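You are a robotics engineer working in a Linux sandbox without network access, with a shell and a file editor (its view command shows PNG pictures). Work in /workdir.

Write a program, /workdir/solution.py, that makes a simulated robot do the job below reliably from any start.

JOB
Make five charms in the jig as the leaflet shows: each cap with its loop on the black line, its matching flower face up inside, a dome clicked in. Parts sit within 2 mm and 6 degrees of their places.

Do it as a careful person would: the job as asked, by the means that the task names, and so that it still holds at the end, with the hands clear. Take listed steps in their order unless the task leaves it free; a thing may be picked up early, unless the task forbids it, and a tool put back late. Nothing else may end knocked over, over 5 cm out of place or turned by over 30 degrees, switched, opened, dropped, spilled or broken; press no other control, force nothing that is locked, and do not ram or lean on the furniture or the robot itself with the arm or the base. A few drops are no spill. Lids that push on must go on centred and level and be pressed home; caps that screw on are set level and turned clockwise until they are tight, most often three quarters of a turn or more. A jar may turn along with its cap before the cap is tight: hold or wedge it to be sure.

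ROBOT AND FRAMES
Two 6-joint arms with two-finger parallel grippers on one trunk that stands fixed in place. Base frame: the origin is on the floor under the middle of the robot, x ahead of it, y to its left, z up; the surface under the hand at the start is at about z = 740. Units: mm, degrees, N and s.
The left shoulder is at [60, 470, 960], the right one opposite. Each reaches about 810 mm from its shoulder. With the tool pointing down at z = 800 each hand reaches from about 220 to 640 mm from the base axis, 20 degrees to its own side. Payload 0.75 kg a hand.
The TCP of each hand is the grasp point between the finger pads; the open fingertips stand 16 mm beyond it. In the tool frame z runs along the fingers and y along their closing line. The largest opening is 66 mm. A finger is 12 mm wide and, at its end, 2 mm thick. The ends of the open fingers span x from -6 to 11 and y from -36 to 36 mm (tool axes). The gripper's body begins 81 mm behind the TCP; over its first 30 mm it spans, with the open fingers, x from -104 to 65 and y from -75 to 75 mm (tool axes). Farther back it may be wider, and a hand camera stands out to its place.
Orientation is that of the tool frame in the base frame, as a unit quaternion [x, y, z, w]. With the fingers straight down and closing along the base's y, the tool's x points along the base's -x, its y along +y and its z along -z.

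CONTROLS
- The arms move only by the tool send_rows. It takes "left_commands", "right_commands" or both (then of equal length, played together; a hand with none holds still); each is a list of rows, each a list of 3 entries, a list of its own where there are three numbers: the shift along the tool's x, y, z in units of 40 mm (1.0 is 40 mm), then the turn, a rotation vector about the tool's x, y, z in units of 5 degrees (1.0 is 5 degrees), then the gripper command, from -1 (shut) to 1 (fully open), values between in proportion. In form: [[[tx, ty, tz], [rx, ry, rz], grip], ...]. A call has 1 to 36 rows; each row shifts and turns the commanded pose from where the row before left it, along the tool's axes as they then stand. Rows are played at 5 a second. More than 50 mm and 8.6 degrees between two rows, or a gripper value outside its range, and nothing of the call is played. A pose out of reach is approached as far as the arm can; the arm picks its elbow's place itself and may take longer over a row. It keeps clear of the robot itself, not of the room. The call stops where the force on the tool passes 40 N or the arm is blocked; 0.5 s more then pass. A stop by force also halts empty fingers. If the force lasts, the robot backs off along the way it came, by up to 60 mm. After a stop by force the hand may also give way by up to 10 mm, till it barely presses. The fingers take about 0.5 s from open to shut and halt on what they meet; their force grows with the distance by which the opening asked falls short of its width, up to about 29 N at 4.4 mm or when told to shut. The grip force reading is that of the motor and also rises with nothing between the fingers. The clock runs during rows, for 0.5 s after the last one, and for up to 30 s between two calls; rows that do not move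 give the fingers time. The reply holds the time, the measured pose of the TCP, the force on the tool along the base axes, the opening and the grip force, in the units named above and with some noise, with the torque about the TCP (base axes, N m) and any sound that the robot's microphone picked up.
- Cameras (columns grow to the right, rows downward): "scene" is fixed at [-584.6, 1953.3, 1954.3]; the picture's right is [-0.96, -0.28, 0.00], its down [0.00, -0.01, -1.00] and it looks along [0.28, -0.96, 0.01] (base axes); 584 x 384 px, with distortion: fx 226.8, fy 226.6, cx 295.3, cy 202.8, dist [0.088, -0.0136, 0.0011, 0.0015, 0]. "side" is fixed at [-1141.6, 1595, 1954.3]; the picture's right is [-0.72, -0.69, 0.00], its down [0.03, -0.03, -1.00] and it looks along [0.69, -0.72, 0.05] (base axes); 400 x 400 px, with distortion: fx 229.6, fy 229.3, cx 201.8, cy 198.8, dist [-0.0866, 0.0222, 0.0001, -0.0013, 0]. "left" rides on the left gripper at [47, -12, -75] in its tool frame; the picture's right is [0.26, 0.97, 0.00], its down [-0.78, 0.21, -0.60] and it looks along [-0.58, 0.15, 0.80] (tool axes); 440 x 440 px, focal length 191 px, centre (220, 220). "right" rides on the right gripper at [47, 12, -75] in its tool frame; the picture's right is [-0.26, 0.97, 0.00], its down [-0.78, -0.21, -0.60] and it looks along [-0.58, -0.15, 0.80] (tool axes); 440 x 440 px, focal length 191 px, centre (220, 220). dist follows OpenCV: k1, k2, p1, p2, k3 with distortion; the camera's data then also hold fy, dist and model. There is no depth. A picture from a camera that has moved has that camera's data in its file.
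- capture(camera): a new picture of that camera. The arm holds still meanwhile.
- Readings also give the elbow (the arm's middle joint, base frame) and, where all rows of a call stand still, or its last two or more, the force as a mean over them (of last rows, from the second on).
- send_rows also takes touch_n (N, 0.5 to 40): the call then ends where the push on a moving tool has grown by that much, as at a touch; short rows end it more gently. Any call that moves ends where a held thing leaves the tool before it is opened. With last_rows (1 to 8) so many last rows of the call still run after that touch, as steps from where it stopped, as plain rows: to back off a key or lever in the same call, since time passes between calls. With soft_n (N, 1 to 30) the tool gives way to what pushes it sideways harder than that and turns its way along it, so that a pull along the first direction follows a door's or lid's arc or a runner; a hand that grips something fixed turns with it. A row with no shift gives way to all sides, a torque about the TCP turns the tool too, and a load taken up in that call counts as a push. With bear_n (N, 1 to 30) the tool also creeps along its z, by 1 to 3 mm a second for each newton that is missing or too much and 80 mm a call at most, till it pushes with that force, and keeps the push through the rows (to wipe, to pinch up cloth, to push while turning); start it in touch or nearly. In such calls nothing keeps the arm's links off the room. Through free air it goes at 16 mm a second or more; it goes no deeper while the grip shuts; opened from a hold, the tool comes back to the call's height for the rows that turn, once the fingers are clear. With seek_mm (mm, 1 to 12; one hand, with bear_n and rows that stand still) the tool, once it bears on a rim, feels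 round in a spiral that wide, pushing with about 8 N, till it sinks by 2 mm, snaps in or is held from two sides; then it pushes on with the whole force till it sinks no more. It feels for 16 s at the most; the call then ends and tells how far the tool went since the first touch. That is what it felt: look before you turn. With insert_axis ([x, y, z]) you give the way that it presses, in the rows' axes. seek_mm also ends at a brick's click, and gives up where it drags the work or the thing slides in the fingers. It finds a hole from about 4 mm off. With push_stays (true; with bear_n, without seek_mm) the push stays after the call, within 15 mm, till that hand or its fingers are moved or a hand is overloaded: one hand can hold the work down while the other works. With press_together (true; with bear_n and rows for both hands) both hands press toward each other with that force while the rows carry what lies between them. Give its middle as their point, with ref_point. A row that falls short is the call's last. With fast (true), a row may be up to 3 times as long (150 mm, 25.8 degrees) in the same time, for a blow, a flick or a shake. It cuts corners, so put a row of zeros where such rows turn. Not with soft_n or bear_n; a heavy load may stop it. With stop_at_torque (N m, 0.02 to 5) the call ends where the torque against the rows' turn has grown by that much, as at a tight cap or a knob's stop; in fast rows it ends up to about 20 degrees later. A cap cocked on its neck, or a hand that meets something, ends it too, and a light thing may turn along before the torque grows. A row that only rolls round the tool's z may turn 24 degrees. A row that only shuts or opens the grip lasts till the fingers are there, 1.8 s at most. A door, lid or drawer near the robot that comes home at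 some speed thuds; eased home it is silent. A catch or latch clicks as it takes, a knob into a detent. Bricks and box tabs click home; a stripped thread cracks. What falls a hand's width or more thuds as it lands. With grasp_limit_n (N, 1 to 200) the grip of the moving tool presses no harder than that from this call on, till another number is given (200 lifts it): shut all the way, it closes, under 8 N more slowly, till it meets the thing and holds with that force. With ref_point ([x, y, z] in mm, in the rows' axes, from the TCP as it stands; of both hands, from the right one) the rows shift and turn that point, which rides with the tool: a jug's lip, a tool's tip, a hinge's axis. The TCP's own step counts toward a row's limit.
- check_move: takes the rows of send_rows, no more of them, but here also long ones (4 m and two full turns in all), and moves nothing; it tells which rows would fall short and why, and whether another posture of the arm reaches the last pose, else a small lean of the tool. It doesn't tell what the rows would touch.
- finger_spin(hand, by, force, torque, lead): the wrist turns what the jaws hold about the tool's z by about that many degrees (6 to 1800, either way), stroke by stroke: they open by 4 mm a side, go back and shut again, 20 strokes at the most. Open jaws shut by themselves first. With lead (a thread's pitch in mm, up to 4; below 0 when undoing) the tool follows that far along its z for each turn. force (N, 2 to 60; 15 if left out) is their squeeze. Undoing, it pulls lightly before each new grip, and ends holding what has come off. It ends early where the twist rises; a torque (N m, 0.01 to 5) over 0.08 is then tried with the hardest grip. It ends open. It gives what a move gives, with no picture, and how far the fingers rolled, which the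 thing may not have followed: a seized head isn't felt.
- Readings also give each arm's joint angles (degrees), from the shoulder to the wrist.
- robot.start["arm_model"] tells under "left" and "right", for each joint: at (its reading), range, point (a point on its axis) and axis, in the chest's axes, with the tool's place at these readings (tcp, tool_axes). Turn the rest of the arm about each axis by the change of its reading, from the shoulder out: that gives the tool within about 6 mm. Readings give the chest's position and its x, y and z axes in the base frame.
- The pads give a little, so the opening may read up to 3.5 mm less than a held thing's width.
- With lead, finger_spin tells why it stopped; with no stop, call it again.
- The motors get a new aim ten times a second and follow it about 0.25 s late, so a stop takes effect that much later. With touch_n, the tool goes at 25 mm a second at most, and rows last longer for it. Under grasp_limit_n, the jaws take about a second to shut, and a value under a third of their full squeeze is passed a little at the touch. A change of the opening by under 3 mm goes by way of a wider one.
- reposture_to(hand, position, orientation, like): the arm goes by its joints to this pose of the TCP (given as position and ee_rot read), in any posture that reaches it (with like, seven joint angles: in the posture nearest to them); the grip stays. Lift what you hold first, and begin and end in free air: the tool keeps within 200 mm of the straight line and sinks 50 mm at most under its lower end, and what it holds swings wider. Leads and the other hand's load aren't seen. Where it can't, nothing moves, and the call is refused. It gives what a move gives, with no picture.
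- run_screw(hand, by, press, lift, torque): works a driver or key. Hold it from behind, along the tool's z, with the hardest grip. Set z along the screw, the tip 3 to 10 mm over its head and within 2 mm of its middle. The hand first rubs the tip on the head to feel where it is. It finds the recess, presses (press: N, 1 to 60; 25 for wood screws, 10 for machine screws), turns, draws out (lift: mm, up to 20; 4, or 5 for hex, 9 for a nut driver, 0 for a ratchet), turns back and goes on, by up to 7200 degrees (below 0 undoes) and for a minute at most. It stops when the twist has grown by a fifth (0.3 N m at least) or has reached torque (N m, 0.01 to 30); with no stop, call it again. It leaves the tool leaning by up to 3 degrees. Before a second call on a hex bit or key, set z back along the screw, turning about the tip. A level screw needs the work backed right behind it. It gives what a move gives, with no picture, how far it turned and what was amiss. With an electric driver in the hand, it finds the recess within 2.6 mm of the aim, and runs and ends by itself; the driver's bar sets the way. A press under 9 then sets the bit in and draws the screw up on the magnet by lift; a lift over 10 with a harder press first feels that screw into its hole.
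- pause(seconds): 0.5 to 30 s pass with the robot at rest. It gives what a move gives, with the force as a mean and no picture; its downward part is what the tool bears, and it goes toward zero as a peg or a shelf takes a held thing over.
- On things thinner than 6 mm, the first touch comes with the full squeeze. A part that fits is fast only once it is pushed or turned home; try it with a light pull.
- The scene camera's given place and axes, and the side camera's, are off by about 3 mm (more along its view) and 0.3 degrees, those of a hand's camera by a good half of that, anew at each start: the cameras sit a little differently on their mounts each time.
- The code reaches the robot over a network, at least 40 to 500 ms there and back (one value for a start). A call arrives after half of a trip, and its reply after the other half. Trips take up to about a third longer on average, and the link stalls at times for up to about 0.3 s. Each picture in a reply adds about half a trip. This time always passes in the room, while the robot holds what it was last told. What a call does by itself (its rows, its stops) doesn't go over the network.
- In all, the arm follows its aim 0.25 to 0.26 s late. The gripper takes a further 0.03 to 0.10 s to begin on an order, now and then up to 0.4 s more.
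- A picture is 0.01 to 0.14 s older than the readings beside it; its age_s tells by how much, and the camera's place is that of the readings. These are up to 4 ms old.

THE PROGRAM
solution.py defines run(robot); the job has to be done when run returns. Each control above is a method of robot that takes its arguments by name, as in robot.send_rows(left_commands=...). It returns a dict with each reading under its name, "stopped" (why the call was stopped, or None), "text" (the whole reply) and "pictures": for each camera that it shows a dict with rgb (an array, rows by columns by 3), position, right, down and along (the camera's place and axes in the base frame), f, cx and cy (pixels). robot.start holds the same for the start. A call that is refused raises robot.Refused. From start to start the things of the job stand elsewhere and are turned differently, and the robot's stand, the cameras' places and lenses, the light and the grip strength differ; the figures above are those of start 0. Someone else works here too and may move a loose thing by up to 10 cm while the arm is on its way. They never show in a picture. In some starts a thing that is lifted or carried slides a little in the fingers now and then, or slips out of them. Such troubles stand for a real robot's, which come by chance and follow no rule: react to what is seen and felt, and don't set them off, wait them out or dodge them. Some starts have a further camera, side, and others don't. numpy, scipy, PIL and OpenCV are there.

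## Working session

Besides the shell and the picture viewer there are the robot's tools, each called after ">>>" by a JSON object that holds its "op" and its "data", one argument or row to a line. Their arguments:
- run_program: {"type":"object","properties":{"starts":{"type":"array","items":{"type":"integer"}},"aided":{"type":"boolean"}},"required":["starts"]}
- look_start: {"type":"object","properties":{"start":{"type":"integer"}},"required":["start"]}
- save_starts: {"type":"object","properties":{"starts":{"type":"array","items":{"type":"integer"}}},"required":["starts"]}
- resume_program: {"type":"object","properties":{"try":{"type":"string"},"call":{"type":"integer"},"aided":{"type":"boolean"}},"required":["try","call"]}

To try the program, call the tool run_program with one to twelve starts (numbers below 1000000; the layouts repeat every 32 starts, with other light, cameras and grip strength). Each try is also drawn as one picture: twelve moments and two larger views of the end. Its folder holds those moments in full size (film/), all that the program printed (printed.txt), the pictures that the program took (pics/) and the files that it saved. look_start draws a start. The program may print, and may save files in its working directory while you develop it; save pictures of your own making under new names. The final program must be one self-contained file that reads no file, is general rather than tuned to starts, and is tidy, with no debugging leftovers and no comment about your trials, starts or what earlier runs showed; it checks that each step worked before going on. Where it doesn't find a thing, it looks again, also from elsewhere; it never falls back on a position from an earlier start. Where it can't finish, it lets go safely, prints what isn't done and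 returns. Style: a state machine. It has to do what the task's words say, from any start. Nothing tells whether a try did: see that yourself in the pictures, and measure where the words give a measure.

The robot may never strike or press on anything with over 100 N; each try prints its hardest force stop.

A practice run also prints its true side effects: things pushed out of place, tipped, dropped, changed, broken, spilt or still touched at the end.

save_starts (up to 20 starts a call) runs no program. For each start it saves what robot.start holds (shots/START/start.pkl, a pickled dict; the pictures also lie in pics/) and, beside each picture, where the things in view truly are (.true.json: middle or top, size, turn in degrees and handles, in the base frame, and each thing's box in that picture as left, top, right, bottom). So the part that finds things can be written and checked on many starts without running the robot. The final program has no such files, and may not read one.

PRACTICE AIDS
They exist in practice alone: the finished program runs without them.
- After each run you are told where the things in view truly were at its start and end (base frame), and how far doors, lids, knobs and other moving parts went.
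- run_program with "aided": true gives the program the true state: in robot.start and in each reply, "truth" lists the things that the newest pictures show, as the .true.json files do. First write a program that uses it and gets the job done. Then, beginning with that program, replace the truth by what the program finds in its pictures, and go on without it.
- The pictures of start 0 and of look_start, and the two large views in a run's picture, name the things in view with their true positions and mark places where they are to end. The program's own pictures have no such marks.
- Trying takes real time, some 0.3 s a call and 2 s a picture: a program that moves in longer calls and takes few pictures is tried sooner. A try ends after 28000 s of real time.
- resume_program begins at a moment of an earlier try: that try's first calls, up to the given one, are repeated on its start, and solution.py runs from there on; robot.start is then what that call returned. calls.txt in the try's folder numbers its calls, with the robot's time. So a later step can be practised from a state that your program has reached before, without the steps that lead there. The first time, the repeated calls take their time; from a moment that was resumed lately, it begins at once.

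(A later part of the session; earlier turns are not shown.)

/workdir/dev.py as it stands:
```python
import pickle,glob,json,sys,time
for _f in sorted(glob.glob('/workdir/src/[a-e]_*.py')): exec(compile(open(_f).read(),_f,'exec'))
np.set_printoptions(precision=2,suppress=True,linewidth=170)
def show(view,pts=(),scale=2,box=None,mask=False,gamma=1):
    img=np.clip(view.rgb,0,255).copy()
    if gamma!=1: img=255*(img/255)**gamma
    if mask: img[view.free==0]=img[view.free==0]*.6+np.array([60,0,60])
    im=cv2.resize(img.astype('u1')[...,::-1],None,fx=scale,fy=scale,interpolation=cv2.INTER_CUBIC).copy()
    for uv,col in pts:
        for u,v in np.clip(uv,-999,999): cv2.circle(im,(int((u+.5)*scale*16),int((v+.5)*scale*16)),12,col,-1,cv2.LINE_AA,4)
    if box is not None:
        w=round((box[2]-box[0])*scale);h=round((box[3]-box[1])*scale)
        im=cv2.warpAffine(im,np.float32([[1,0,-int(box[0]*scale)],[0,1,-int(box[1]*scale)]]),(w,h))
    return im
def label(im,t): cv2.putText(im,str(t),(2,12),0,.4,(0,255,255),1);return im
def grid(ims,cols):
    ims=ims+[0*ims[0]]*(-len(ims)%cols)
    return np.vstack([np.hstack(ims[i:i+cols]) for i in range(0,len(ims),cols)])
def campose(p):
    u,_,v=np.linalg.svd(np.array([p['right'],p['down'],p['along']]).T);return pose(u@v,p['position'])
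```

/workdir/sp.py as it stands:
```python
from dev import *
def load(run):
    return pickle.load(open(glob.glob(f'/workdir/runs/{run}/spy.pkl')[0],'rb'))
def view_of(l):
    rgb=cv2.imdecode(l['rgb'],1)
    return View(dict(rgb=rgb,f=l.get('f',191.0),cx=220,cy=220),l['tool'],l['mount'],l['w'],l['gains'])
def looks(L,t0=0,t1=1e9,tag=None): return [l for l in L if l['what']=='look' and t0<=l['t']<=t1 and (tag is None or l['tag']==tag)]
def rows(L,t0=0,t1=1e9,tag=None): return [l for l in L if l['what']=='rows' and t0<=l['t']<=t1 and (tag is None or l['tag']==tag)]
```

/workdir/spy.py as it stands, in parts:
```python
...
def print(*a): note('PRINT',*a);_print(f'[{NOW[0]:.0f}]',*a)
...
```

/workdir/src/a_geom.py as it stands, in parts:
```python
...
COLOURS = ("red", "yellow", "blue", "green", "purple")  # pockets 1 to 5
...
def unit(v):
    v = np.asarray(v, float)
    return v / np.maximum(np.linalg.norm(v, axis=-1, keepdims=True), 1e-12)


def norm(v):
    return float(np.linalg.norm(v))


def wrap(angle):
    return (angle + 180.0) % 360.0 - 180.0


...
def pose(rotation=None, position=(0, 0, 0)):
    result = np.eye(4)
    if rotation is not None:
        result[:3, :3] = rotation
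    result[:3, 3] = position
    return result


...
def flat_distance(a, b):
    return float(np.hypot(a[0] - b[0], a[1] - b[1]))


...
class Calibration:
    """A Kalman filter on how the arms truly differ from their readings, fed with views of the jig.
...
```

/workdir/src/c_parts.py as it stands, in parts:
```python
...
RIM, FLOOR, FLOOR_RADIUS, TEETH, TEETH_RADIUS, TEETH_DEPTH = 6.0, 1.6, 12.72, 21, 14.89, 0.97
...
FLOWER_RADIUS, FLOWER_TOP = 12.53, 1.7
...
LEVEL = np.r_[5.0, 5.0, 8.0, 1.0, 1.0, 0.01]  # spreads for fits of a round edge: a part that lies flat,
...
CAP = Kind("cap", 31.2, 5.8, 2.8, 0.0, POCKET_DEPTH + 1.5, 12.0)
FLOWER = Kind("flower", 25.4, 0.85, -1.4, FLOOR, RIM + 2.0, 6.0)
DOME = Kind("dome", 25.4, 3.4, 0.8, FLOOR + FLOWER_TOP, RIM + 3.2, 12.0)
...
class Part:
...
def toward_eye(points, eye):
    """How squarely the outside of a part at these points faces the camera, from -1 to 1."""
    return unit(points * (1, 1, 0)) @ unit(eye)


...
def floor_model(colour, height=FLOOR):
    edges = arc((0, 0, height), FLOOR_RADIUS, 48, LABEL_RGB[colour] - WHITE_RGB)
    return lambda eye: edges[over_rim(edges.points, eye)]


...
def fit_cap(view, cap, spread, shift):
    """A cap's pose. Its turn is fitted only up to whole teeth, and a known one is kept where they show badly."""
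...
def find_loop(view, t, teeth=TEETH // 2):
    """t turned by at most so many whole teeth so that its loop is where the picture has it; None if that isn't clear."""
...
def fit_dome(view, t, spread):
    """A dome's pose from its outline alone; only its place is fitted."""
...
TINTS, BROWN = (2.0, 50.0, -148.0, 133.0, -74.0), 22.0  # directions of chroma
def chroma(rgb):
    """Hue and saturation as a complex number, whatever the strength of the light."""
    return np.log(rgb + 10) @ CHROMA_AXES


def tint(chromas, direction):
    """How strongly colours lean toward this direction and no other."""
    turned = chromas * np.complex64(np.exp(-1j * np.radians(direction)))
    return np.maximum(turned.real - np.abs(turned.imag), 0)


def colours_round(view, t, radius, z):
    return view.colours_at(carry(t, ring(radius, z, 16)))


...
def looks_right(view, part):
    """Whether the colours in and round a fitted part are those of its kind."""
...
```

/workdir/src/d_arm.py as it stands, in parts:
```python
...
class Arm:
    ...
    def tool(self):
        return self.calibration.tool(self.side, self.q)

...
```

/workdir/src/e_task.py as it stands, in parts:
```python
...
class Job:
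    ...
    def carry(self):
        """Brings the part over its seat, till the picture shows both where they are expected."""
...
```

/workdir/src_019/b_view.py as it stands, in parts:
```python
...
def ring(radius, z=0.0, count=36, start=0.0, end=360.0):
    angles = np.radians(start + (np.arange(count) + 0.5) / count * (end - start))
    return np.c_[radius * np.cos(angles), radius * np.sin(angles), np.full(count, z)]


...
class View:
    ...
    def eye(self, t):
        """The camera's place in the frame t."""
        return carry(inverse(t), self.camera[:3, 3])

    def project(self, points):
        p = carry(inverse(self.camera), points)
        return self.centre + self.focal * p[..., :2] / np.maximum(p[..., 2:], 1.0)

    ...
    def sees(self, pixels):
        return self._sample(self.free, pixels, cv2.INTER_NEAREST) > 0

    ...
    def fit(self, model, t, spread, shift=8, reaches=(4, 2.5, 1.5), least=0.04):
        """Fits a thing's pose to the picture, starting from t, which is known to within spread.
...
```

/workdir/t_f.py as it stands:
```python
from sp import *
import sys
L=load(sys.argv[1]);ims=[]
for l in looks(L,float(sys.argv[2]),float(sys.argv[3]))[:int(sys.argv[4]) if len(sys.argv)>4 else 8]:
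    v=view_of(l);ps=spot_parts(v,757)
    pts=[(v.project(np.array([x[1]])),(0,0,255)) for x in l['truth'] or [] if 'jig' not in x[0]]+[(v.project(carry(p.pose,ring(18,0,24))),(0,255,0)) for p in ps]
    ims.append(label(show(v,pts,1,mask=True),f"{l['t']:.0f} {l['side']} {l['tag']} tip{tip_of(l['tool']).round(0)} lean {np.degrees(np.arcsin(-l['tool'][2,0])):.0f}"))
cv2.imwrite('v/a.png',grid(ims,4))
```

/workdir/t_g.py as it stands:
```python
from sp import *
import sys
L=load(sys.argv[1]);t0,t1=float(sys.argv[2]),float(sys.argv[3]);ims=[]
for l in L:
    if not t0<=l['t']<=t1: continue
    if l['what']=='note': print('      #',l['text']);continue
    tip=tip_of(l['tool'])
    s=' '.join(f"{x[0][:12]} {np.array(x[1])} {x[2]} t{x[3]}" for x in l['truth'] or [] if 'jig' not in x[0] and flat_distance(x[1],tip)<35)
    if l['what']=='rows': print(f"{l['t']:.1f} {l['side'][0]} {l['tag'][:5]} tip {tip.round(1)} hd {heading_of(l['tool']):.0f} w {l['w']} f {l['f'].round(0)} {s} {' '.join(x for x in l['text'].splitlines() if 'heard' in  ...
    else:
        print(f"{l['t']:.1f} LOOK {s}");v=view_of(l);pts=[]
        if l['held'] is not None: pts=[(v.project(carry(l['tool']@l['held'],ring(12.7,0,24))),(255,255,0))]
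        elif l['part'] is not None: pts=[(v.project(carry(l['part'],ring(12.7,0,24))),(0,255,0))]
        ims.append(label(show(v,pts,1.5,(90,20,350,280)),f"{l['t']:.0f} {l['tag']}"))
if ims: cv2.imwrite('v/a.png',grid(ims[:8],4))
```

View /workdir/v/a.png

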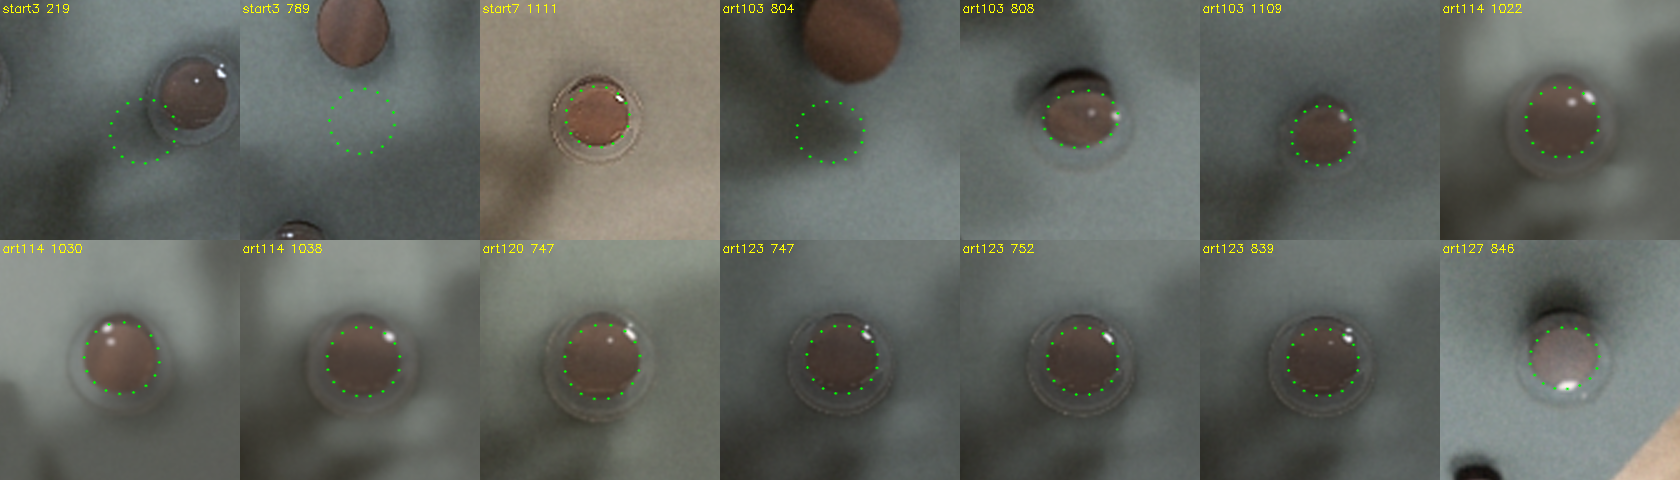

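```bash
cd /workdir && grep -A1 "at \[" runs/020_start120/notes.txt | grep -B1 "grasp.*dome" | grep "at \[" | head -5 | cut -c1-120; python3 t_g.py 020_start120 603 630 | cut -c1-170 | grep -v "^      #"
```

```text
 194.1    right at [ 515. -265.  754.] foot -8.0 tilt 0 lean 12 reach 459 q [24. 38. 93.  2. 38. -8.]
 534.6    right at [ 585. -280.  755.] foot -8.0 tilt 0 lean 6 reach 541 q [ 20.  51.  65.   1.  58. -11.]
 571.5    right at [ 514. -326.  757.] foot -8.0 tilt 0 lean 0 reach 480 q [18. 40. 86. -0. 54.  3.]
 608.5    right at [ 584. -348.  760.] foot -8.0 tilt 0 lean 0 reach 540 q [13. 50. 65. -0. 64. 73.]
 678.8    right at [ 656. -488.  745.] foot 0.0 tilt 0 lean 18 reach 535 q [-2. 52. 67.  1. 43. -2.]
606.4 r appro tip [ 584.8 -350.6  795.4] hd -60 w 66.1 f [-9. -2. -0.]  
606.4 LOOK glass dome [ 585. -350.  761.] 90.0 t0
608.5 r appro tip [ 583.8 -347.6  779. ] hd -60 w 66.1 f [-4. -2. -0.] glass dome [ 585. -350.  761.] 90.0 t0 
608.5 LOOK glass dome [ 585. -350.  761.] 90.0 t0
610.9 r grasp tip [ 583.7 -347.4  762.3] hd -60 w 37.1 f [-10.  -4.   0.] glass dome [ 585. -350.  761.] 90.0 t0 
612.1 r grasp tip [ 585.8 -347.4  761.7] hd -60 w 37.1 f [-2. -1. -1.] glass dome [ 585. -350.  761.] 90.0 t0 
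613.4 r grasp tip [ 584.4 -347.1  760.5] hd -60 w 37.1 f [ 3. -0. -1.] glass dome [ 585. -350.  761.] 90.0 t0 
614.8 r grasp tip [ 585.2 -346.9  761.2] hd -60 w 19.7 f [6. 2. 2.] glass dome [ 587. -349.  761.] 89.0 t0 
615.6 r grasp tip [ 584.5 -347.3  761.2] hd -60 w 37.7 f [-4. -2. -0.] glass dome [ 587. -349.  761.] 89.0 t0 
618.0 r recov tip [ 584.  -346.5  820.4] hd -60 w 43.5 f [ 0.  0. -1.] glass dome [ 587. -349.  761.] 89.0 t0 
618.9 r recov tip [ 579.3 -347.7  824.6] hd -60 w 43.5 f [-2. -0. -4.] glass dome [ 587. -349.  761.] 89.0 t0 
622.7 r searc tip [ 577.9 -348.6  827.5] hd 13 w 65.5 f [-4. -0. -1.] glass dome [ 587. -349.  761.] 89.0 t0 
622.7 LOOK glass dome [ 587. -349.  761.] 89.0 t0
625.7 r searc tip [ 611.  -308.6  824.8] hd 16 w 65.5 f [ 1.  0. -2.]  
625.7 LOOK 
628.9 r searc tip [ 537.4 -301.6  827.7] hd 20 w 65.5 f [-4. -1. -1.]  
628.9 LOOK 
```

View /workdir/v/a.png

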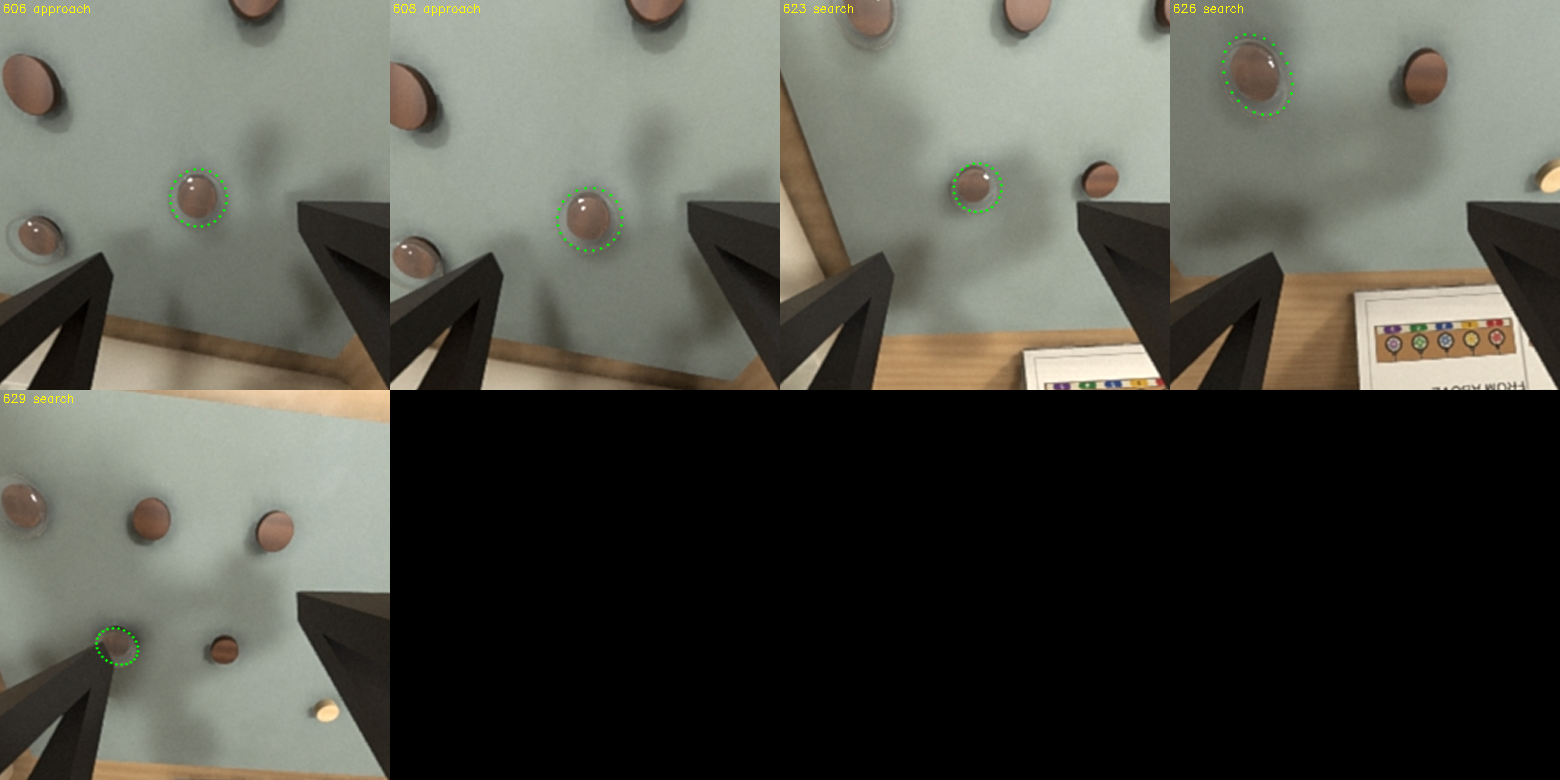

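```bash
cd /workdir && cat > t_tri.py <<'EOF'
from sp import *
def tri(rays):
    A=sum(w*(np.eye(3)-np.outer(d,d)) for o,d,w in rays);b=sum(w*(np.eye(3)-np.outer(d,d))@o for o,d,w in rays);p=np.linalg.solve(A,b)
    return p,np.sqrt(np.mean([norm(np.cross(p-o,d))**2 for o,d,w in rays]))
ALL=[]
for d in sorted(glob.glob('runs/020_start*')):
    L=pickle.load(open(d+'/spy.pkl','rb'));LK=[l for l in L if l['what']=='look'];cal=Calibration();out=''
    G=[i for i,l in enumerate(LK[:-1]) if l['tag']=='approach' and LK[i+1]['tag']=='grasp' and l['footing']<0 and l['kind']==sys.argv[1]]
    for i in G:
        l=LK[i];cal.state=l['cal'];P=l['part'];rays=[];zs=[];zd=[]
        kind={'dome':DOME,'flower':FLOWER,'cap':CAP}[l['kind']];h={'dome':0,'flower':FLOWER_TOP,'cap':FLOOR}[l['kind']]
        for m in LK[max(0,i-60):i+1]:
            if m['side']!=l['side']: continue
            T=cal.tool(m['side'],m['q']);eye=(T@m['mount'])[:3,3]
            if norm(eye-P[:3,3])>230: continue
            v=view_of(dict(m,tool=T))
            if not v.sees(v.project(carry(P,ring(12,0,8)))).all(): continue
            f=v.fit({'dome':post_model,'flower':flower_model,'cap':floor_model(l['pocket'])}[l['kind']],P,LEVEL,6,(3,2,1.5,1.5))
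            if f.support<.75 or flat_distance(f.pose[:3,3],P[:3,3])>8: continue
            c=f.pose[:3,3]+(0,0,h);rays.append((eye,unit(c-eye),1/norm(c-eye)**2));zs.append(f.pose[2,3])
            if m is l and kind is DOME: zd=fit_dome(v,f.pose,np.r_[1,1,4.]).pose[2,3]
        if len(rays)<4: continue
        p,res=tri(rays);p2,_=tri(rays[-2:])
        ALL.append((zs[-2]-p[2]+h,zs[-1]-p[2]+h,p2[2]-p[2],(zd-p[2]) if np.size(zd) else 0,res))
        out+=f" |{p[2]-h:.1f} n{len(rays)} r{res:.1f}: {ALL[-1][0]:+.1f} {ALL[-1][1]:+.1f} t{ALL[-1][2]:+.1f} o{ALL[-1][3]:+.1f}"
    if sys.argv[1]=='dome': print(d[14:],out)
ALL=np.array(ALL);print(len(ALL),ALL.mean(0),ALL.std(0),abs(ALL).max(0))
EOF
python3 t_tri.py dome; python3 t_tri.py flower;python3 t_tri.py cap
```

```text
101  |756.9 n4 r0.2: -0.5 -0.6 t+0.2 o-0.6 |757.0 n9 r0.2: +1.0 +0.5 t-1.2 o+0.4 |757.4 n5 r0.2: +0.3 +0.3 t+3.5 o+0.3
103  |745.4 n4 r0.1: +2.1 +1.3 t-1.5 o+0.9 |749.1 n20 r0.7: +1.7 +0.4 t+10.2 o+1.4 |750.5 n4 r1.0: -0.5 -1.9 t+19.1 o-1.7 |751.0 n9 r0.6: -2.5 -2.5 t-5.6 o-3.9
108  |750.6 n7 r0.2: -0.2 +0.6 t-1.6 o-0.4 |751.4 n5 r0.2: +0.3 -0.2 t-0.4 o-0.9 |750.5 n7 r0.2: +0.6 +0.1 t+4.3 o-1.0
111  |754.6 n5 r0.1: +0.4 +0.4 t-2.5 o-1.3 |754.0 n4 r0.2: +2.8 +2.0 t+1.7 o+1.8 |754.7 n7 r0.2: -0.3 +0.5 t-7.1 o+0.5 |755.3 n5 r0.1: -2.1 -1.1 t+1.4 o-0.9
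112  |757.4 n4 r0.1: +2.7 +0.6 t+3.8 o-1.1 |757.2 n6 r0.1: +3.2 +1.8 t-1.6 o+0.9 |757.1 n9 r0.2: +2.4 +0.8 t-5.6 o-0.8 |756.9 n6 r0.2: -0.3 +0.0 t-0.1 o+0.0
114  |758.5 n4 r0.1: +2.7 +1.3 t+2.9 o+1.1 |758.4 n5 r0.1: +2.7 +1.2 t+1.8 o+0.7
120  |755.1 n5 r0.2: -1.3 -0.6 t-5.1 o+0.3 |755.8 n6 r0.1: +2.9 +1.3 t+1.4 o-0.8
122  |748.3 n4 r0.3: -1.0 -1.5 t-1.3 o-0.8 |747.7 n5 r0.3: +1.5 +0.6 t+0.3 o+1.5 |748.9 n4 r0.2: -0.9 -1.8 t-1.6 o-1.2 |747.3 n8 r0.1: +1.9 +2.2 t-3.4 o+0.3 |748.3 n6 r0.3: -1.4 -1.1 t-2.5 o-0.5
123  |760.3 n4 r0.2: +0.1 +0.2 t+1.8 o-0.7 |760.8 n11 r0.2: +4.7 +4.1 t+1.3 o+2.6 |760.5 n9 r0.3: +0.4 -1.0 t+5.5 o-0.6
127  |756.9 n4 r0.2: -0.9 +0.4 t+2.8 o+1.2 |757.1 n5 r0.1: +0.5 -0.2 t-2.0 o+1.0
96  |753.5 n8 r0.5: +1.4 +0.3 t-9.8 o-0.7 |754.0 n12 r0.4: -0.5 -0.2 t-0.4 o-0.2 |754.0 n13 r0.3: +1.6 +0.8 t+0.0 o+0.7
98  |755.9 n5 r0.2: +0.6 -1.0 t+0.1 o-0.1 |755.3 n4 r0.1: +0.8 +0.6 t+4.8 o-0.2 |755.3 n5 r0.2: -1.0 -0.5 t-2.6 o-0.5 |756.8 n5 r0.1: -0.9 -0.8 t-0.3 o-0.6
39 [ 0.64  0.19  0.28 -0.1   0.24] [1.6  1.24 4.75 1.14 0.18] [ 4.66  4.15 19.13  3.89  1.03]
40 [0.59 0.29 1.82 0.   0.23] [ 0.84  0.61 12.14  0.    0.1 ] [ 3.22  2.21 77.1   0.    0.49]
30 [-0.16 -0.4  -0.44  0.    0.29] [0.75 0.58 2.66 0.   0.21] [2.3  2.1  5.57 0.   1.1 ]
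```

```bash
cd /workdir && python3 t_g.py 020_start108 640 662 | cut -c1-170 | grep -v "^      #"; python3 t_f.py 020_start108 645 690 8; cp v/a.png v/b.png; python3 - <<'EOF'
from sp import *
L=load('020_start108')
print({tuple(x[1]+[x[3]]) for l in looks(L,645,1100) for x in l['truth'] or [] if 'dome' in x[0]})
EOF
```

```text
641.3 r grasp tip [ 585.3 -229.5  754.3] hd 30 w 38.8 f [ 5.  2. -1.] glass dome [ 585. -230.  761.] 90.0 t0 
643.3 r grasp tip [ 584.6 -228.7  755. ] hd 30 w 22.4 f [6. 3. 0.] glass dome [ 587. -229.  761.] 86.0 t4 
644.5 r grasp tip [ 583.9 -228.5  765.2] hd 30 w 10.3 f [-4. -1.  1.] glass dome [ 587. -228.  761.] 86.0 t0 
646.6 r recov tip [ 587.5 -227.   825.9] hd 30 w 0.0 f [-3. -1.  1.] glass dome [ 587. -228.  761.] 86.0 t0 
647.5 r recov tip [ 582.7 -229.3  826.7] hd 30 w 0.0 f [ 1. -0. -5.] glass dome [ 587. -228.  761.] 86.0 t0 
648.9 r searc tip [ 568.8 -233.4  820.7] hd 25 w 65.7 f [ 6.  3. -2.] glass dome [ 587. -228.  761.] 86.0 t0 
648.9 LOOK glass dome [ 587. -228.  761.] 86.0 t0
652.9 r appro tip [ 611.6 -157.6  805.2] hd 30 w 65.7 f [-1.  0. -0.]  
652.9 LOOK 
654.9 r recov tip [ 610.3 -158.7  810.9] hd 30 w 65.7 f [ 2.  1. -0.]  
655.7 r recov tip [ 606.  -160.7  811.3] hd 30 w 65.7 f [ 1.  0. -4.]  
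657.0 r searc tip [ 585.6 -174.3  818. ] hd 29 w 65.7 f [ 8.  4. -2.]  
657.0 LOOK 
660.7 r appro tip [612.1 -93.6 806. ] hd 30 w 65.7 f [-5. -3. -1.]  
660.7 LOOK 
{(507.0, -126.0, 776.0, 3), (505.0, -130.0, 776.0, 3), (459.0, -106.0, 774.0, 3), (366.0, -61.0, 770.0, 3), (457.0, -108.0, 790.0, 1), (505.0, -128.0, 776.0, 3), (515.0, -339.0, 761.0, 0), (505.0, -129.0, 776.0, 3), (368.0, -58.0, 771.0, 3), (515.0, -277.0, 761.0, 0), (585.0, -300.0, 761.0, 0), (366.0, -58.0, 770.0, 3), (367.0, -58.0, 791.0, 2), (366.0, -57.0, 770.0, 3), (459.0, -104.0, 774.0, 3), (460.0, -104.0, 774.0, 3), (367.0, -60.0, 770.0, 3), (414.0, -81.0, 773.0, 3), (367.0, -62.0, 775.0, 0), (508.0, -128.0, 775.0, 0), (459.0, -106.0, 775.0, 3), (413.0, -82.0, 772.0, 3), (506.0, -127.0, 776.0, 3), (366.0, -60.0, 770.0, 3), (461.0, -106.0, 775.0, 0), (507.0, -125.0, 783.0, 40), (367.0, -58.0, 770.0, 3), (411.0, -82.0, 791.0, 2), (516.0, -278.0, 788.0, 0), (586.0, -300.0, 785.0, 0), (459.0, -105.0, 774.0, 3), (587.0, -228.0, 761.0, 0), (517.0, -338.0, 789.0, 0), (507.0, -127.0, 776.0, 3)}
```

View /workdir/v/b.png

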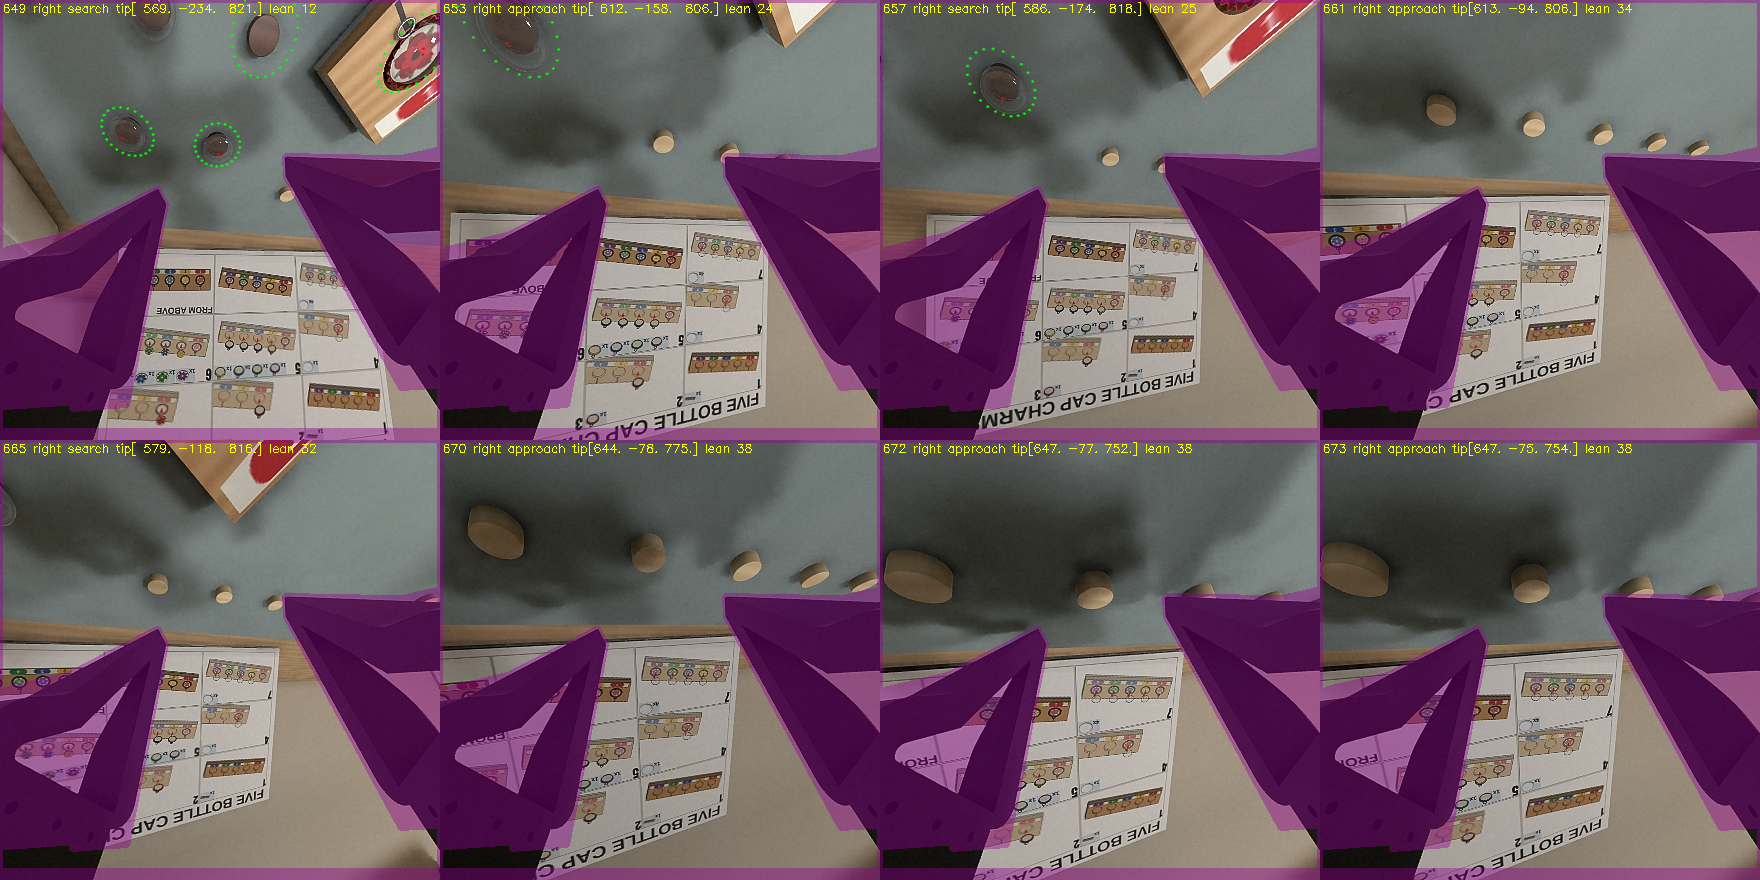

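```bash
cd /workdir && python3 t_g.py 020_start96 436 500 | cut -c1-150 | grep "LOOK\|grasp tip\|carry tip\|at \[\|held"; cp v/a.png v/b.png; python3 t_g.py 020_start114 430 480 | cut -c1-150 | grep "LOOK\|set_d.*tip\|at \[\|PRINT"; python3 -c "
import cv2,numpy as np
a,b=cv2.imread('v/b.png'),cv2.imread('v/a.png');cv2.imwrite('v/a.png',cv2.resize(np.vstack([a,b]),None,fx=.8,fy=.8,interpolation=cv2.INTER_AREA))"
```

```text
436.6 l grasp tip [585.4  34.4 751.8] hd -45 w 38.5 f [-7.  6.  1.] purple flowe [580.  35. 758.] 10.0 t0 
438.6 l grasp tip [587.3  33.5 752.9] hd -45 w 24.0 f [ 7. -4.  0.] purple flowe [581.  35. 758.] 10.0 t1 
440.4 l grasp tip [587.   34.9 773.3] hd -45 w 24.0 f [ 6. -4. -2.] purple flowe [580.  36. 779.] 11.0 t1 
440.4 LOOK purple flowe [580.  36. 779.] 11.0 t1
      #    held [ 0.16 -0.05  0.19 -0.24  0.15 -0.  ] 24.0
442.4 l carry tip [570.5  41.5 798.6] hd -54 w 14.5 f [-9.  8.  2.] purple flowe [568.  39. 756.] 9.0 t27 
      # PRINT Purple flower: the left arm was stopped in row 7 (left hand): the held thing left the tool; the commanded pose is now the measured one.
446.6 LOOK red charm ca [509.  67. 775.] -178.0 t3 red flower d [509.  71. 775.] 81.0 t3 glass dome [509.  71. 780.] 106.0 t3
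449.9 LOOK purple flowe [568.  39. 756.] 9.0 t27
454.5 LOOK purple flowe [568.  39. 756.] 9.0 t27
457.5 LOOK purple flowe [568.  39. 756.] 9.0 t27
462.4 LOOK purple flowe [568.  39. 756.] 9.0 t27
465.6 LOOK purple flowe [568.  39. 756.] 9.0 t27
470.3 LOOK purple flowe [568.  39. 756.] 9.0 t27
473.3 LOOK purple flowe [568.  39. 756.] 9.0 t27
475.1 LOOK purple flowe [568.  39. 756.] 9.0 t27
480.0 LOOK purple flowe [568.  39. 756.] 9.0 t27
483.1 LOOK purple flowe [568.  39. 756.] 9.0 t27
484.9 LOOK purple flowe [568.  39. 756.] 9.0 t27
      #    left at [582.  33. 743.] foot 0.0 tilt 0 lean 34 reach 568 q [ 39.  62.  52.   6.  32. -10.]
487.4 l grasp tip [584.6  29.3 752.7] hd -45 w 37.2 f [-4.  3.  1.] purple flowe [568.  39. 756.] 9.0 t27 
488.6 l grasp tip [584.6  30.3 751.8] hd -45 w 37.2 f [-5.  5.  1.] purple flowe [568.  39. 756.] 9.0 t27 
489.8 l grasp tip [585.2  29.4 751. ] hd -45 w 37.2 f [ 6. -4. -1.] purple flowe [568.  39. 756.] 9.0 t27 
491.0 l grasp tip [583.6  30.7 748.9] hd -45 w 37.2 f [-1.  1. -1.] purple flowe [568.  39. 756.] 9.0 t27 
492.1 l grasp tip [584.9  30.4 749.8] hd -46 w 37.2 f [ 2. -1. -1.] purple flowe [568.  39. 756.] 9.0 t27 
493.8 l grasp tip [583.7  30.3 745.3] hd -45 w 37.2 f [ 1. -1. -1.] purple flowe [568.  39. 756.] 9.0 t27 
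496.7 l grasp tip [587.   33.1 745.8] hd -45 w 15.4 f [-1.  1. -0.] purple flowe [558.  46. 761.] -48.0 t103 
497.7 l grasp tip [586.9  33.1 745.6] hd -45 w 37.4 f [ 8. -6. -1.] purple flowe [557.  37. 750.] -89.0 t180 
430.2 l set_d tip [371.1  38.7 754.8] hd -75 w 31.0 f [ 4. -6. -1.] green charm  [376.  36. 756.] -149.0 t0 
431.9 l set_d tip [369.6  40.2 751.8] hd -75 w 31.0 f [ 3. -4.  0.] green charm  [375.  37. 753.] -149.0 t1 
433.6 l set_d tip [368.7  39.9 747.8] hd -75 w 31.0 f [ 1. -1. -1.] green charm  [374.  37. 749.] -149.0 t1 
435.2 l set_d tip [369.5  41.1 743.9] hd -75 w 31.0 f [-1.  1.  1.] green charm  [375.  38. 745.] -149.0 t1 
436.7 l set_d tip [369.8  40.1 742.2] hd -75 w 31.0 f [-1.  0.  0.] green charm  [375.  38. 743.] -149.0 t0 
438.2 l set_d tip [370.7  38.7 741.9] hd -75 w 31.0 f [ 0. -1.  1.] green charm  [376.  36. 743.] -149.0 t0 
439.9 l set_d tip [371.2  38.2 740.5] hd -75 w 31.0 f [-2.  2.  2.] green charm  [376.  36. 743.] -149.0 t0 
441.1 l set_d tip [370.8  39.2 740.7] hd -75 w 39.0 f [-1.  3.  1.] green charm  [376.  36. 743.] -149.0 t0 
443.1 l set_d tip [370.1  39.3 760.4] hd -75 w 39.0 f [ 4. -4. -1.] green charm  [376.  36. 743.] -149.0 t0 
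444.2 l set_d tip [368.8  40.8 760.5] hd -75 w 66.0 f [-2.  3. -1.] green charm  [376.  36. 743.] -149.0 t0 
452.8 LOOK green charm  [376.  36. 743.] -149.0 t0
      # PRINT Green cap: it isn't where it was seen.
464.0 LOOK green charm  [376.  36. 743.] -149.0 t0
467.3 LOOK 
476.2 LOOK green charm  [376.  36. 743.] -149.0 t0
      # PRINT Green cap: it isn't where it was seen.
```

View /workdir/v/a.png

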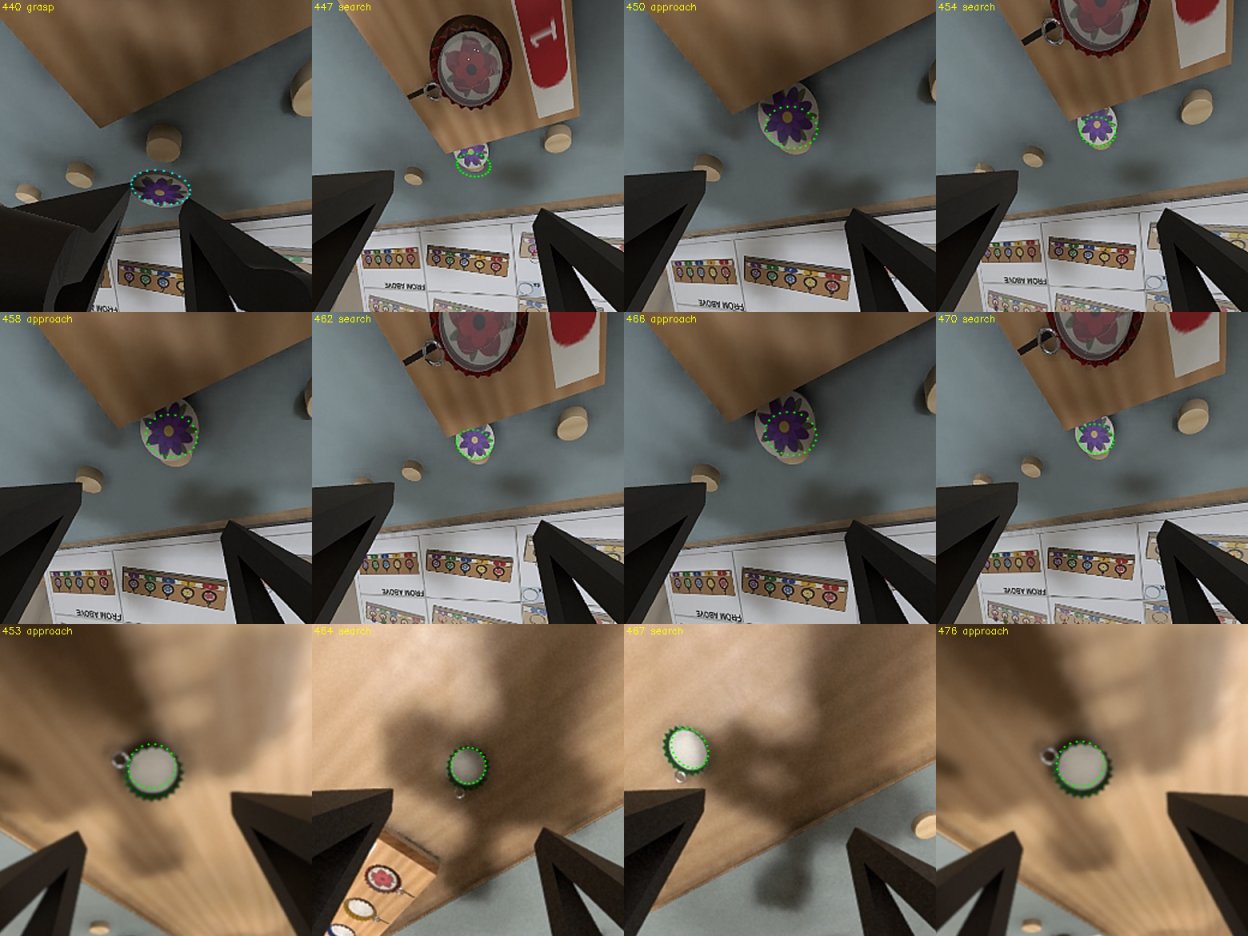

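```bash
cd /workdir && cat > t_ap.py <<'EOF'
from sp import *
# approach views of caps and flowers: statistics of the acceptance tests
S={'cap':[],'flower':[]}
for d in sorted(glob.glob('runs/020_start*')+glob.glob('runs/019_start*')):
    L=pickle.load(open(d+'/spy.pkl','rb'))
    for l in L:
        if l['what']!='look' or l['tag']!='approach' or l['kind']=='dome' or l['footing']>0: continue
        nm=COLOURS[l['pocket']]+(' charm cap' if l['kind']=='cap' else ' flower disc')
        tr=[x for x in l['truth'] or [] if x[0]==nm and flat_distance(x[1],l['part'][:3,3])<20 and x[3]<10]
        if not tr: continue
        v=view_of(l);c=l['pocket']
        if l['kind']=='cap':
            if l['flower']: continue
            p=Part(CAP,c,l['part']);r=v.fit(floor_model(c),p.pose,LEVEL,10,(4,3,2));f=fit_cap(v,p,LEVEL,10);p.pose=r.pose
            floor,wall=(colours_round(v,p.pose,*at) for at in ((11.5,FLOOR),(14.2,RIM-1)))
            s=(r.support,f.support,np.median(tint(chroma(wall)-chroma(floor),TINTS[c])),np.median(abs(chroma(floor))),np.median(floor)/np.median(wall),find_loop(v,f.pose) is not None)
            bad=f.support<.72 or not looks_right(v,p)
            extra=np.degrees(np.angle(np.median((chroma(wall)-chroma(floor)).real)+1j*np.median((chroma(wall)-chroma(floor)).imag))),np.median(wall,0)
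        else:
            f=v.fit(flower_model,l['part'],LEVEL,10,(3,2,1.5,1.5));pe,ma=(chroma(colours_round(v,f.pose,r,FLOWER_TOP)) for r in (5.5,11.2))
            s=(f.support,np.median(tint(pe-ma[np.argsort(abs(ma))[:8]].mean(),TINTS[c])));bad=s[0]<.65 or s[1]<.15;extra=''
        S[l['kind']].append(s)
        if bad: print(d[5:],round(l['t']),l['side'],nm,l['footing'],np.array(s),extra)
for k in S: print(k,len(S[k]));print(np.percentile(np.array(S[k],float),[0,2,10,50,90,100],axis=0))
EOF
python3 t_ap.py
```

```text
019_start18 451 right green charm cap 0.0 [1.   1.   0.07 0.12 3.64 1.  ] (np.float32(96.03523), array([41.54, 55.38, 28.55], dtype=float32))
019_start29 403 right green charm cap 0.0 [1.   0.99 0.11 0.11 3.07 1.  ] (np.float32(101.48986), array([23.85, 33.3 , 15.74], dtype=float32))
019_start3 263 left yellow charm cap -8.0 [1.   0.87 0.79 0.17 1.33 1.  ] (np.float32(46.909332), array([69.81, 51.67, 14.84], dtype=float32))
019_start7 303 left blue charm cap -8.0 [0.38 0.38 0.07 0.03 1.79 0.  ] (np.float32(-135.89381), array([78.97, 84.02, 93.26], dtype=float32))
019_start8 88 left red charm cap -8.0 [0.29 0.29 0.   0.07 1.06 1.  ] (np.float32(-155.84203), array([ 95.97, 100.77,  98.18], dtype=float32))
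020_start108 496 left yellow flower disc -8.0 [0.33 0.  ] 
020_start108 564 right green flower disc 0.0 [0.54 0.55] 
020_start111 435 right green charm cap 0.0 [1.   0.98 0.08 0.02 3.08 1.  ] (np.float32(98.33503), array([41.82, 58.49, 37.21], dtype=float32))
020_start111 490 left yellow flower disc -8.0 [0.29 0.  ] 
020_start111 590 right purple flower disc -8.0 [0.21 0.  ] 
020_start112 240 left yellow charm cap -8.0 [1.   0.95 0.88 0.21 1.32 1.  ] (np.float32(49.83715), array([53.92, 37.69,  8.09], dtype=float32))
020_start114 139 right red flower disc -8.0 [0.15 0.02] 
020_start114 371 right blue charm cap 0.0 [1.   0.97 0.11 0.09 2.26 1.  ] (np.float32(-119.3024), array([51.43, 51.57, 69.01], dtype=float32))
020_start114 453 right green charm cap 0.0 [1.   0.98 0.   0.1  2.23 1.  ] (np.float32(90.17769), array([58.02, 72.32, 42.04], dtype=float32))
020_start114 476 right green charm cap 0.0 [1.   0.99 0.   0.1  2.34 1.  ] (np.float32(88.05645), array([61.38, 72.18, 41.89], dtype=float32))
020_start114 499 right green charm cap 0.0 [1.   0.98 0.01 0.1  2.22 1.  ] (np.float32(91.59102), array([60.14, 72.13, 40.69], dtype=float32))
020_start114 532 right green charm cap 0.0 [1.   0.98 0.   0.1  2.18 1.  ] (np.float32(89.83398), array([57.08, 64.89, 35.74], dtype=float32))
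020_start114 566 right green charm cap 0.0 [1.   1.   0.01 0.1  2.12 1.  ] (np.float32(89.39179), array([66.83, 75.7 , 45.83], dtype=float32))
020_start114 600 right green charm cap 0.0 [1.   0.99 0.   0.1  2.32 1.  ] (np.float32(87.41382), array([55.22, 64.87, 38.1 ], dtype=float32))
020_start114 634 right green charm cap 0.0 [1.   0.98 0.01 0.1  2.12 1.  ] (np.float32(89.90564), array([72.44, 79.99, 51.64], dtype=float32))
020_start114 658 right green charm cap 0.0 [1.   0.98 0.   0.1  2.19 1.  ] (np.float32(84.89292), array([67.68, 80.19, 46.08], dtype=float32))
020_start114 681 right green charm cap 0.0 [1.   0.96 0.   0.1  2.13 1.  ] (np.float32(88.64696), array([67.13, 78.26, 47.6 ], dtype=float32))
020_start114 732 right purple charm cap 0.0 [0.94 0.86 0.05 0.11 1.81 1.  ] (np.float32(-42.223278), array([71.81, 53.42, 67.01], dtype=float32))
020_start120 249 left yellow charm cap -8.0 [1.   0.94 0.7  0.2  1.08 1.  ] (np.float32(48.20886), array([90.65, 65.23, 20.31], dtype=float32))
020_start122 177 right red flower disc -8.0 [0.27 0.  ] 
020_start122 461 right green charm cap 0.0 [1.   0.95 0.08 0.02 2.9  1.  ] (np.float32(99.06772), array([60.09, 77.33, 49.43], dtype=float32))
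020_start123 612 right purple flower disc -8.0 [0.44 0.55] 
020_start127 90 left red charm cap -8.0 [0.23 0.23 0.   0.06 0.95 1.  ] (np.float32(-177.19394), array([116.92, 118.85, 110.34], dtype=float32))
020_start127 440 right green charm cap 0.0 [1.   0.99 0.08 0.04 2.12 1.  ] (np.float32(103.05251), array([ 88.08, 100.09,  69.39], dtype=float32))
020_start127 443 right green charm cap 0.0 [1.   1.   0.12 0.04 2.32 1.  ] (np.float32(107.49112), array([74.49, 86.47, 62.52], dtype=float32))
cap 375
[[0.23 0.23 0.   0.01 0.95 0.  ]
 [1.   0.86 0.   0.01 1.46 0.  ]
 [1.   0.92 0.2  0.02 1.7  1.  ]
 [1.   0.97 0.48 0.07 2.62 1.  ]
 [1.   1.   0.83 0.15 3.27 1.  ]
 [1.   1.   1.18 0.26 4.3  1.  ]]
flower 245
[[0.15 0.  ]
 [0.42 0.39]
 [0.81 0.54]
 [1.   0.92]
 [1.   1.19]
 [1.   1.33]]
```

```bash
cd /workdir && cat > t_col.py <<'EOF'
from sp import *
import os
if not os.path.exists('capcol.pkl'):
  S=[]
  for d in sorted(glob.glob('runs/020_start*')+glob.glob('runs/019_start*')):
    L=pickle.load(open(d+'/spy.pkl','rb'))
    for l in L:
        if l['what']!='look' or l['tag'] not in('approach','search') or l['kind']!='cap' or l['part'] is None or l['footing']>0 or l['flower']: continue
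        nm=COLOURS[l['pocket']]+' charm cap'
        if not [x for x in l['truth'] or [] if x[0]==nm and flat_distance(x[1],l['part'][:3,3])<20 and x[3]<10]: continue
        v=view_of(l);c=l['pocket'];r=v.fit(floor_model(c),l['part'],LEVEL,10,(4,3,2))
        if r.support<.9: continue
        S.append((c,l['footing'],np.array([colours_round(v,r.pose,*at) for at in ((9,FLOOR),(11.5,FLOOR),(13.2,3),(13.7,4),(14.2,5),(14.8,5.5),(20,RIM))]),toward_eye(ring(14,5,16),v.eye(r.pose))))
  pickle.dump(S,open('capcol.pkl','wb'))
S=pickle.load(open('capcol.pkl','rb'))
def med(z): return np.median(z.real)+1j*np.median(z.imag)
def old(C,e): return med(chroma(C[4])-chroma(C[1])),np.median(C[1])/np.median(C[4])
def dark(k):
    def f(C,e):
        w=C[2:6];w=w[np.argmin(w.sum(-1),0),np.arange(16)];fl=med(chroma(C[0]))
        return med(chroma(w)-fl-k*(chroma(C[6])-fl)),np.median(C[0].min(-1))/np.median(w.min(-1))
    return f
for name,f in (('old',old),('dark0',dark(0)),('dark.25',dark(.25)),('dark.4',dark(.4))):
    print(name)
    for c in range(5):
        o=''
        for foot in (-8,0):
            z=[f(C,e) for k,ft,C,e in S if k==c and ft==foot]
            if not z: continue
            r=np.array([b for a,b in z]);z=np.array([a for a,b in z]);a=wrap(np.degrees(np.angle(z))-TINTS[c])
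            o+=f"   n{len(z)} ang {a.min():.0f} {np.median(a):.0f} {a.max():.0f} mag {abs(z).min():.2f} {np.median(abs(z)):.2f} ratio {r.min():.1f}"
        print('  ',COLOURS[c],o)
EOF
python3 t_col.py
```

```text
old
   red    n41 ang -3 -2 -0 mag 0.54 0.80 ratio 2.1   n28 ang -3 2 7 mag 0.43 0.74 ratio 1.8
   yellow    n51 ang -7 -3 1 mag 0.49 0.84 ratio 1.1   n25 ang -6 -4 -0 mag 0.52 0.80 ratio 1.5
   blue    n44 ang 1 6 11 mag 0.42 0.63 ratio 2.1   n30 ang 3 15 29 mag 0.27 0.43 ratio 2.1
   green    n47 ang -7 1 14 mag 0.27 0.47 ratio 2.1   n73 ang -66 -32 8 mag 0.22 0.33 ratio 1.8
   purple    n49 ang -20 -11 -7 mag 0.31 0.42 ratio 1.7   n23 ang -13 -1 32 mag 0.17 0.37 ratio 1.8
dark0
   red    n41 ang -3 -1 2 mag 0.61 0.80 ratio 4.8   n28 ang -2 1 7 mag 0.51 0.78 ratio 4.5
   yellow    n51 ang -7 -3 -1 mag 0.63 0.83 ratio 3.5   n25 ang -8 -5 -2 mag 0.55 0.84 ratio 3.5
   blue    n44 ang 4 8 13 mag 0.43 0.57 ratio 4.1   n30 ang 7 12 20 mag 0.36 0.49 ratio 3.5
   green    n47 ang -22 -5 4 mag 0.35 0.46 ratio 3.6   n73 ang -61 -22 4 mag 0.23 0.39 ratio 2.9
   purple    n49 ang -16 -9 1 mag 0.31 0.42 ratio 3.0   n23 ang -12 -1 4 mag 0.25 0.37 ratio 3.3
dark.25
   red    n41 ang -3 -1 3 mag 0.64 0.82 ratio 4.8   n28 ang -4 -1 3 mag 0.44 0.73 ratio 4.5
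   yellow    n51 ang -8 -4 -1 mag 0.66 0.86 ratio 3.5   n25 ang -8 -3 -1 mag 0.46 0.75 ratio 3.5
   blue    n44 ang 4 9 14 mag 0.42 0.55 ratio 4.1   n30 ang 6 11 16 mag 0.42 0.55 ratio 3.5
   green    n47 ang -24 -8 -0 mag 0.34 0.45 ratio 3.6   n73 ang -47 -11 12 mag 0.20 0.37 ratio 2.9
   purple    n49 ang -12 -6 3 mag 0.30 0.42 ratio 3.0   n23 ang -20 -11 -6 mag 0.28 0.40 ratio 3.3
dark.4
   red    n41 ang -3 -1 3 mag 0.66 0.84 ratio 4.8   n28 ang -7 -2 2 mag 0.41 0.69 ratio 4.5
   yellow    n51 ang -9 -5 -0 mag 0.67 0.87 ratio 3.5   n25 ang -7 -3 0 mag 0.41 0.70 ratio 3.5
   blue    n44 ang 4 10 16 mag 0.41 0.54 ratio 4.1   n30 ang 6 10 14 mag 0.45 0.60 ratio 3.5
   green    n47 ang -27 -10 -2 mag 0.33 0.45 ratio 3.6   n73 ang -35 -4 18 mag 0.18 0.38 ratio 2.9
   purple    n49 ang -9 -4 3 mag 0.30 0.42 ratio 3.0   n23 ang -24 -16 -4 mag 0.30 0.41 ratio 3.3
```

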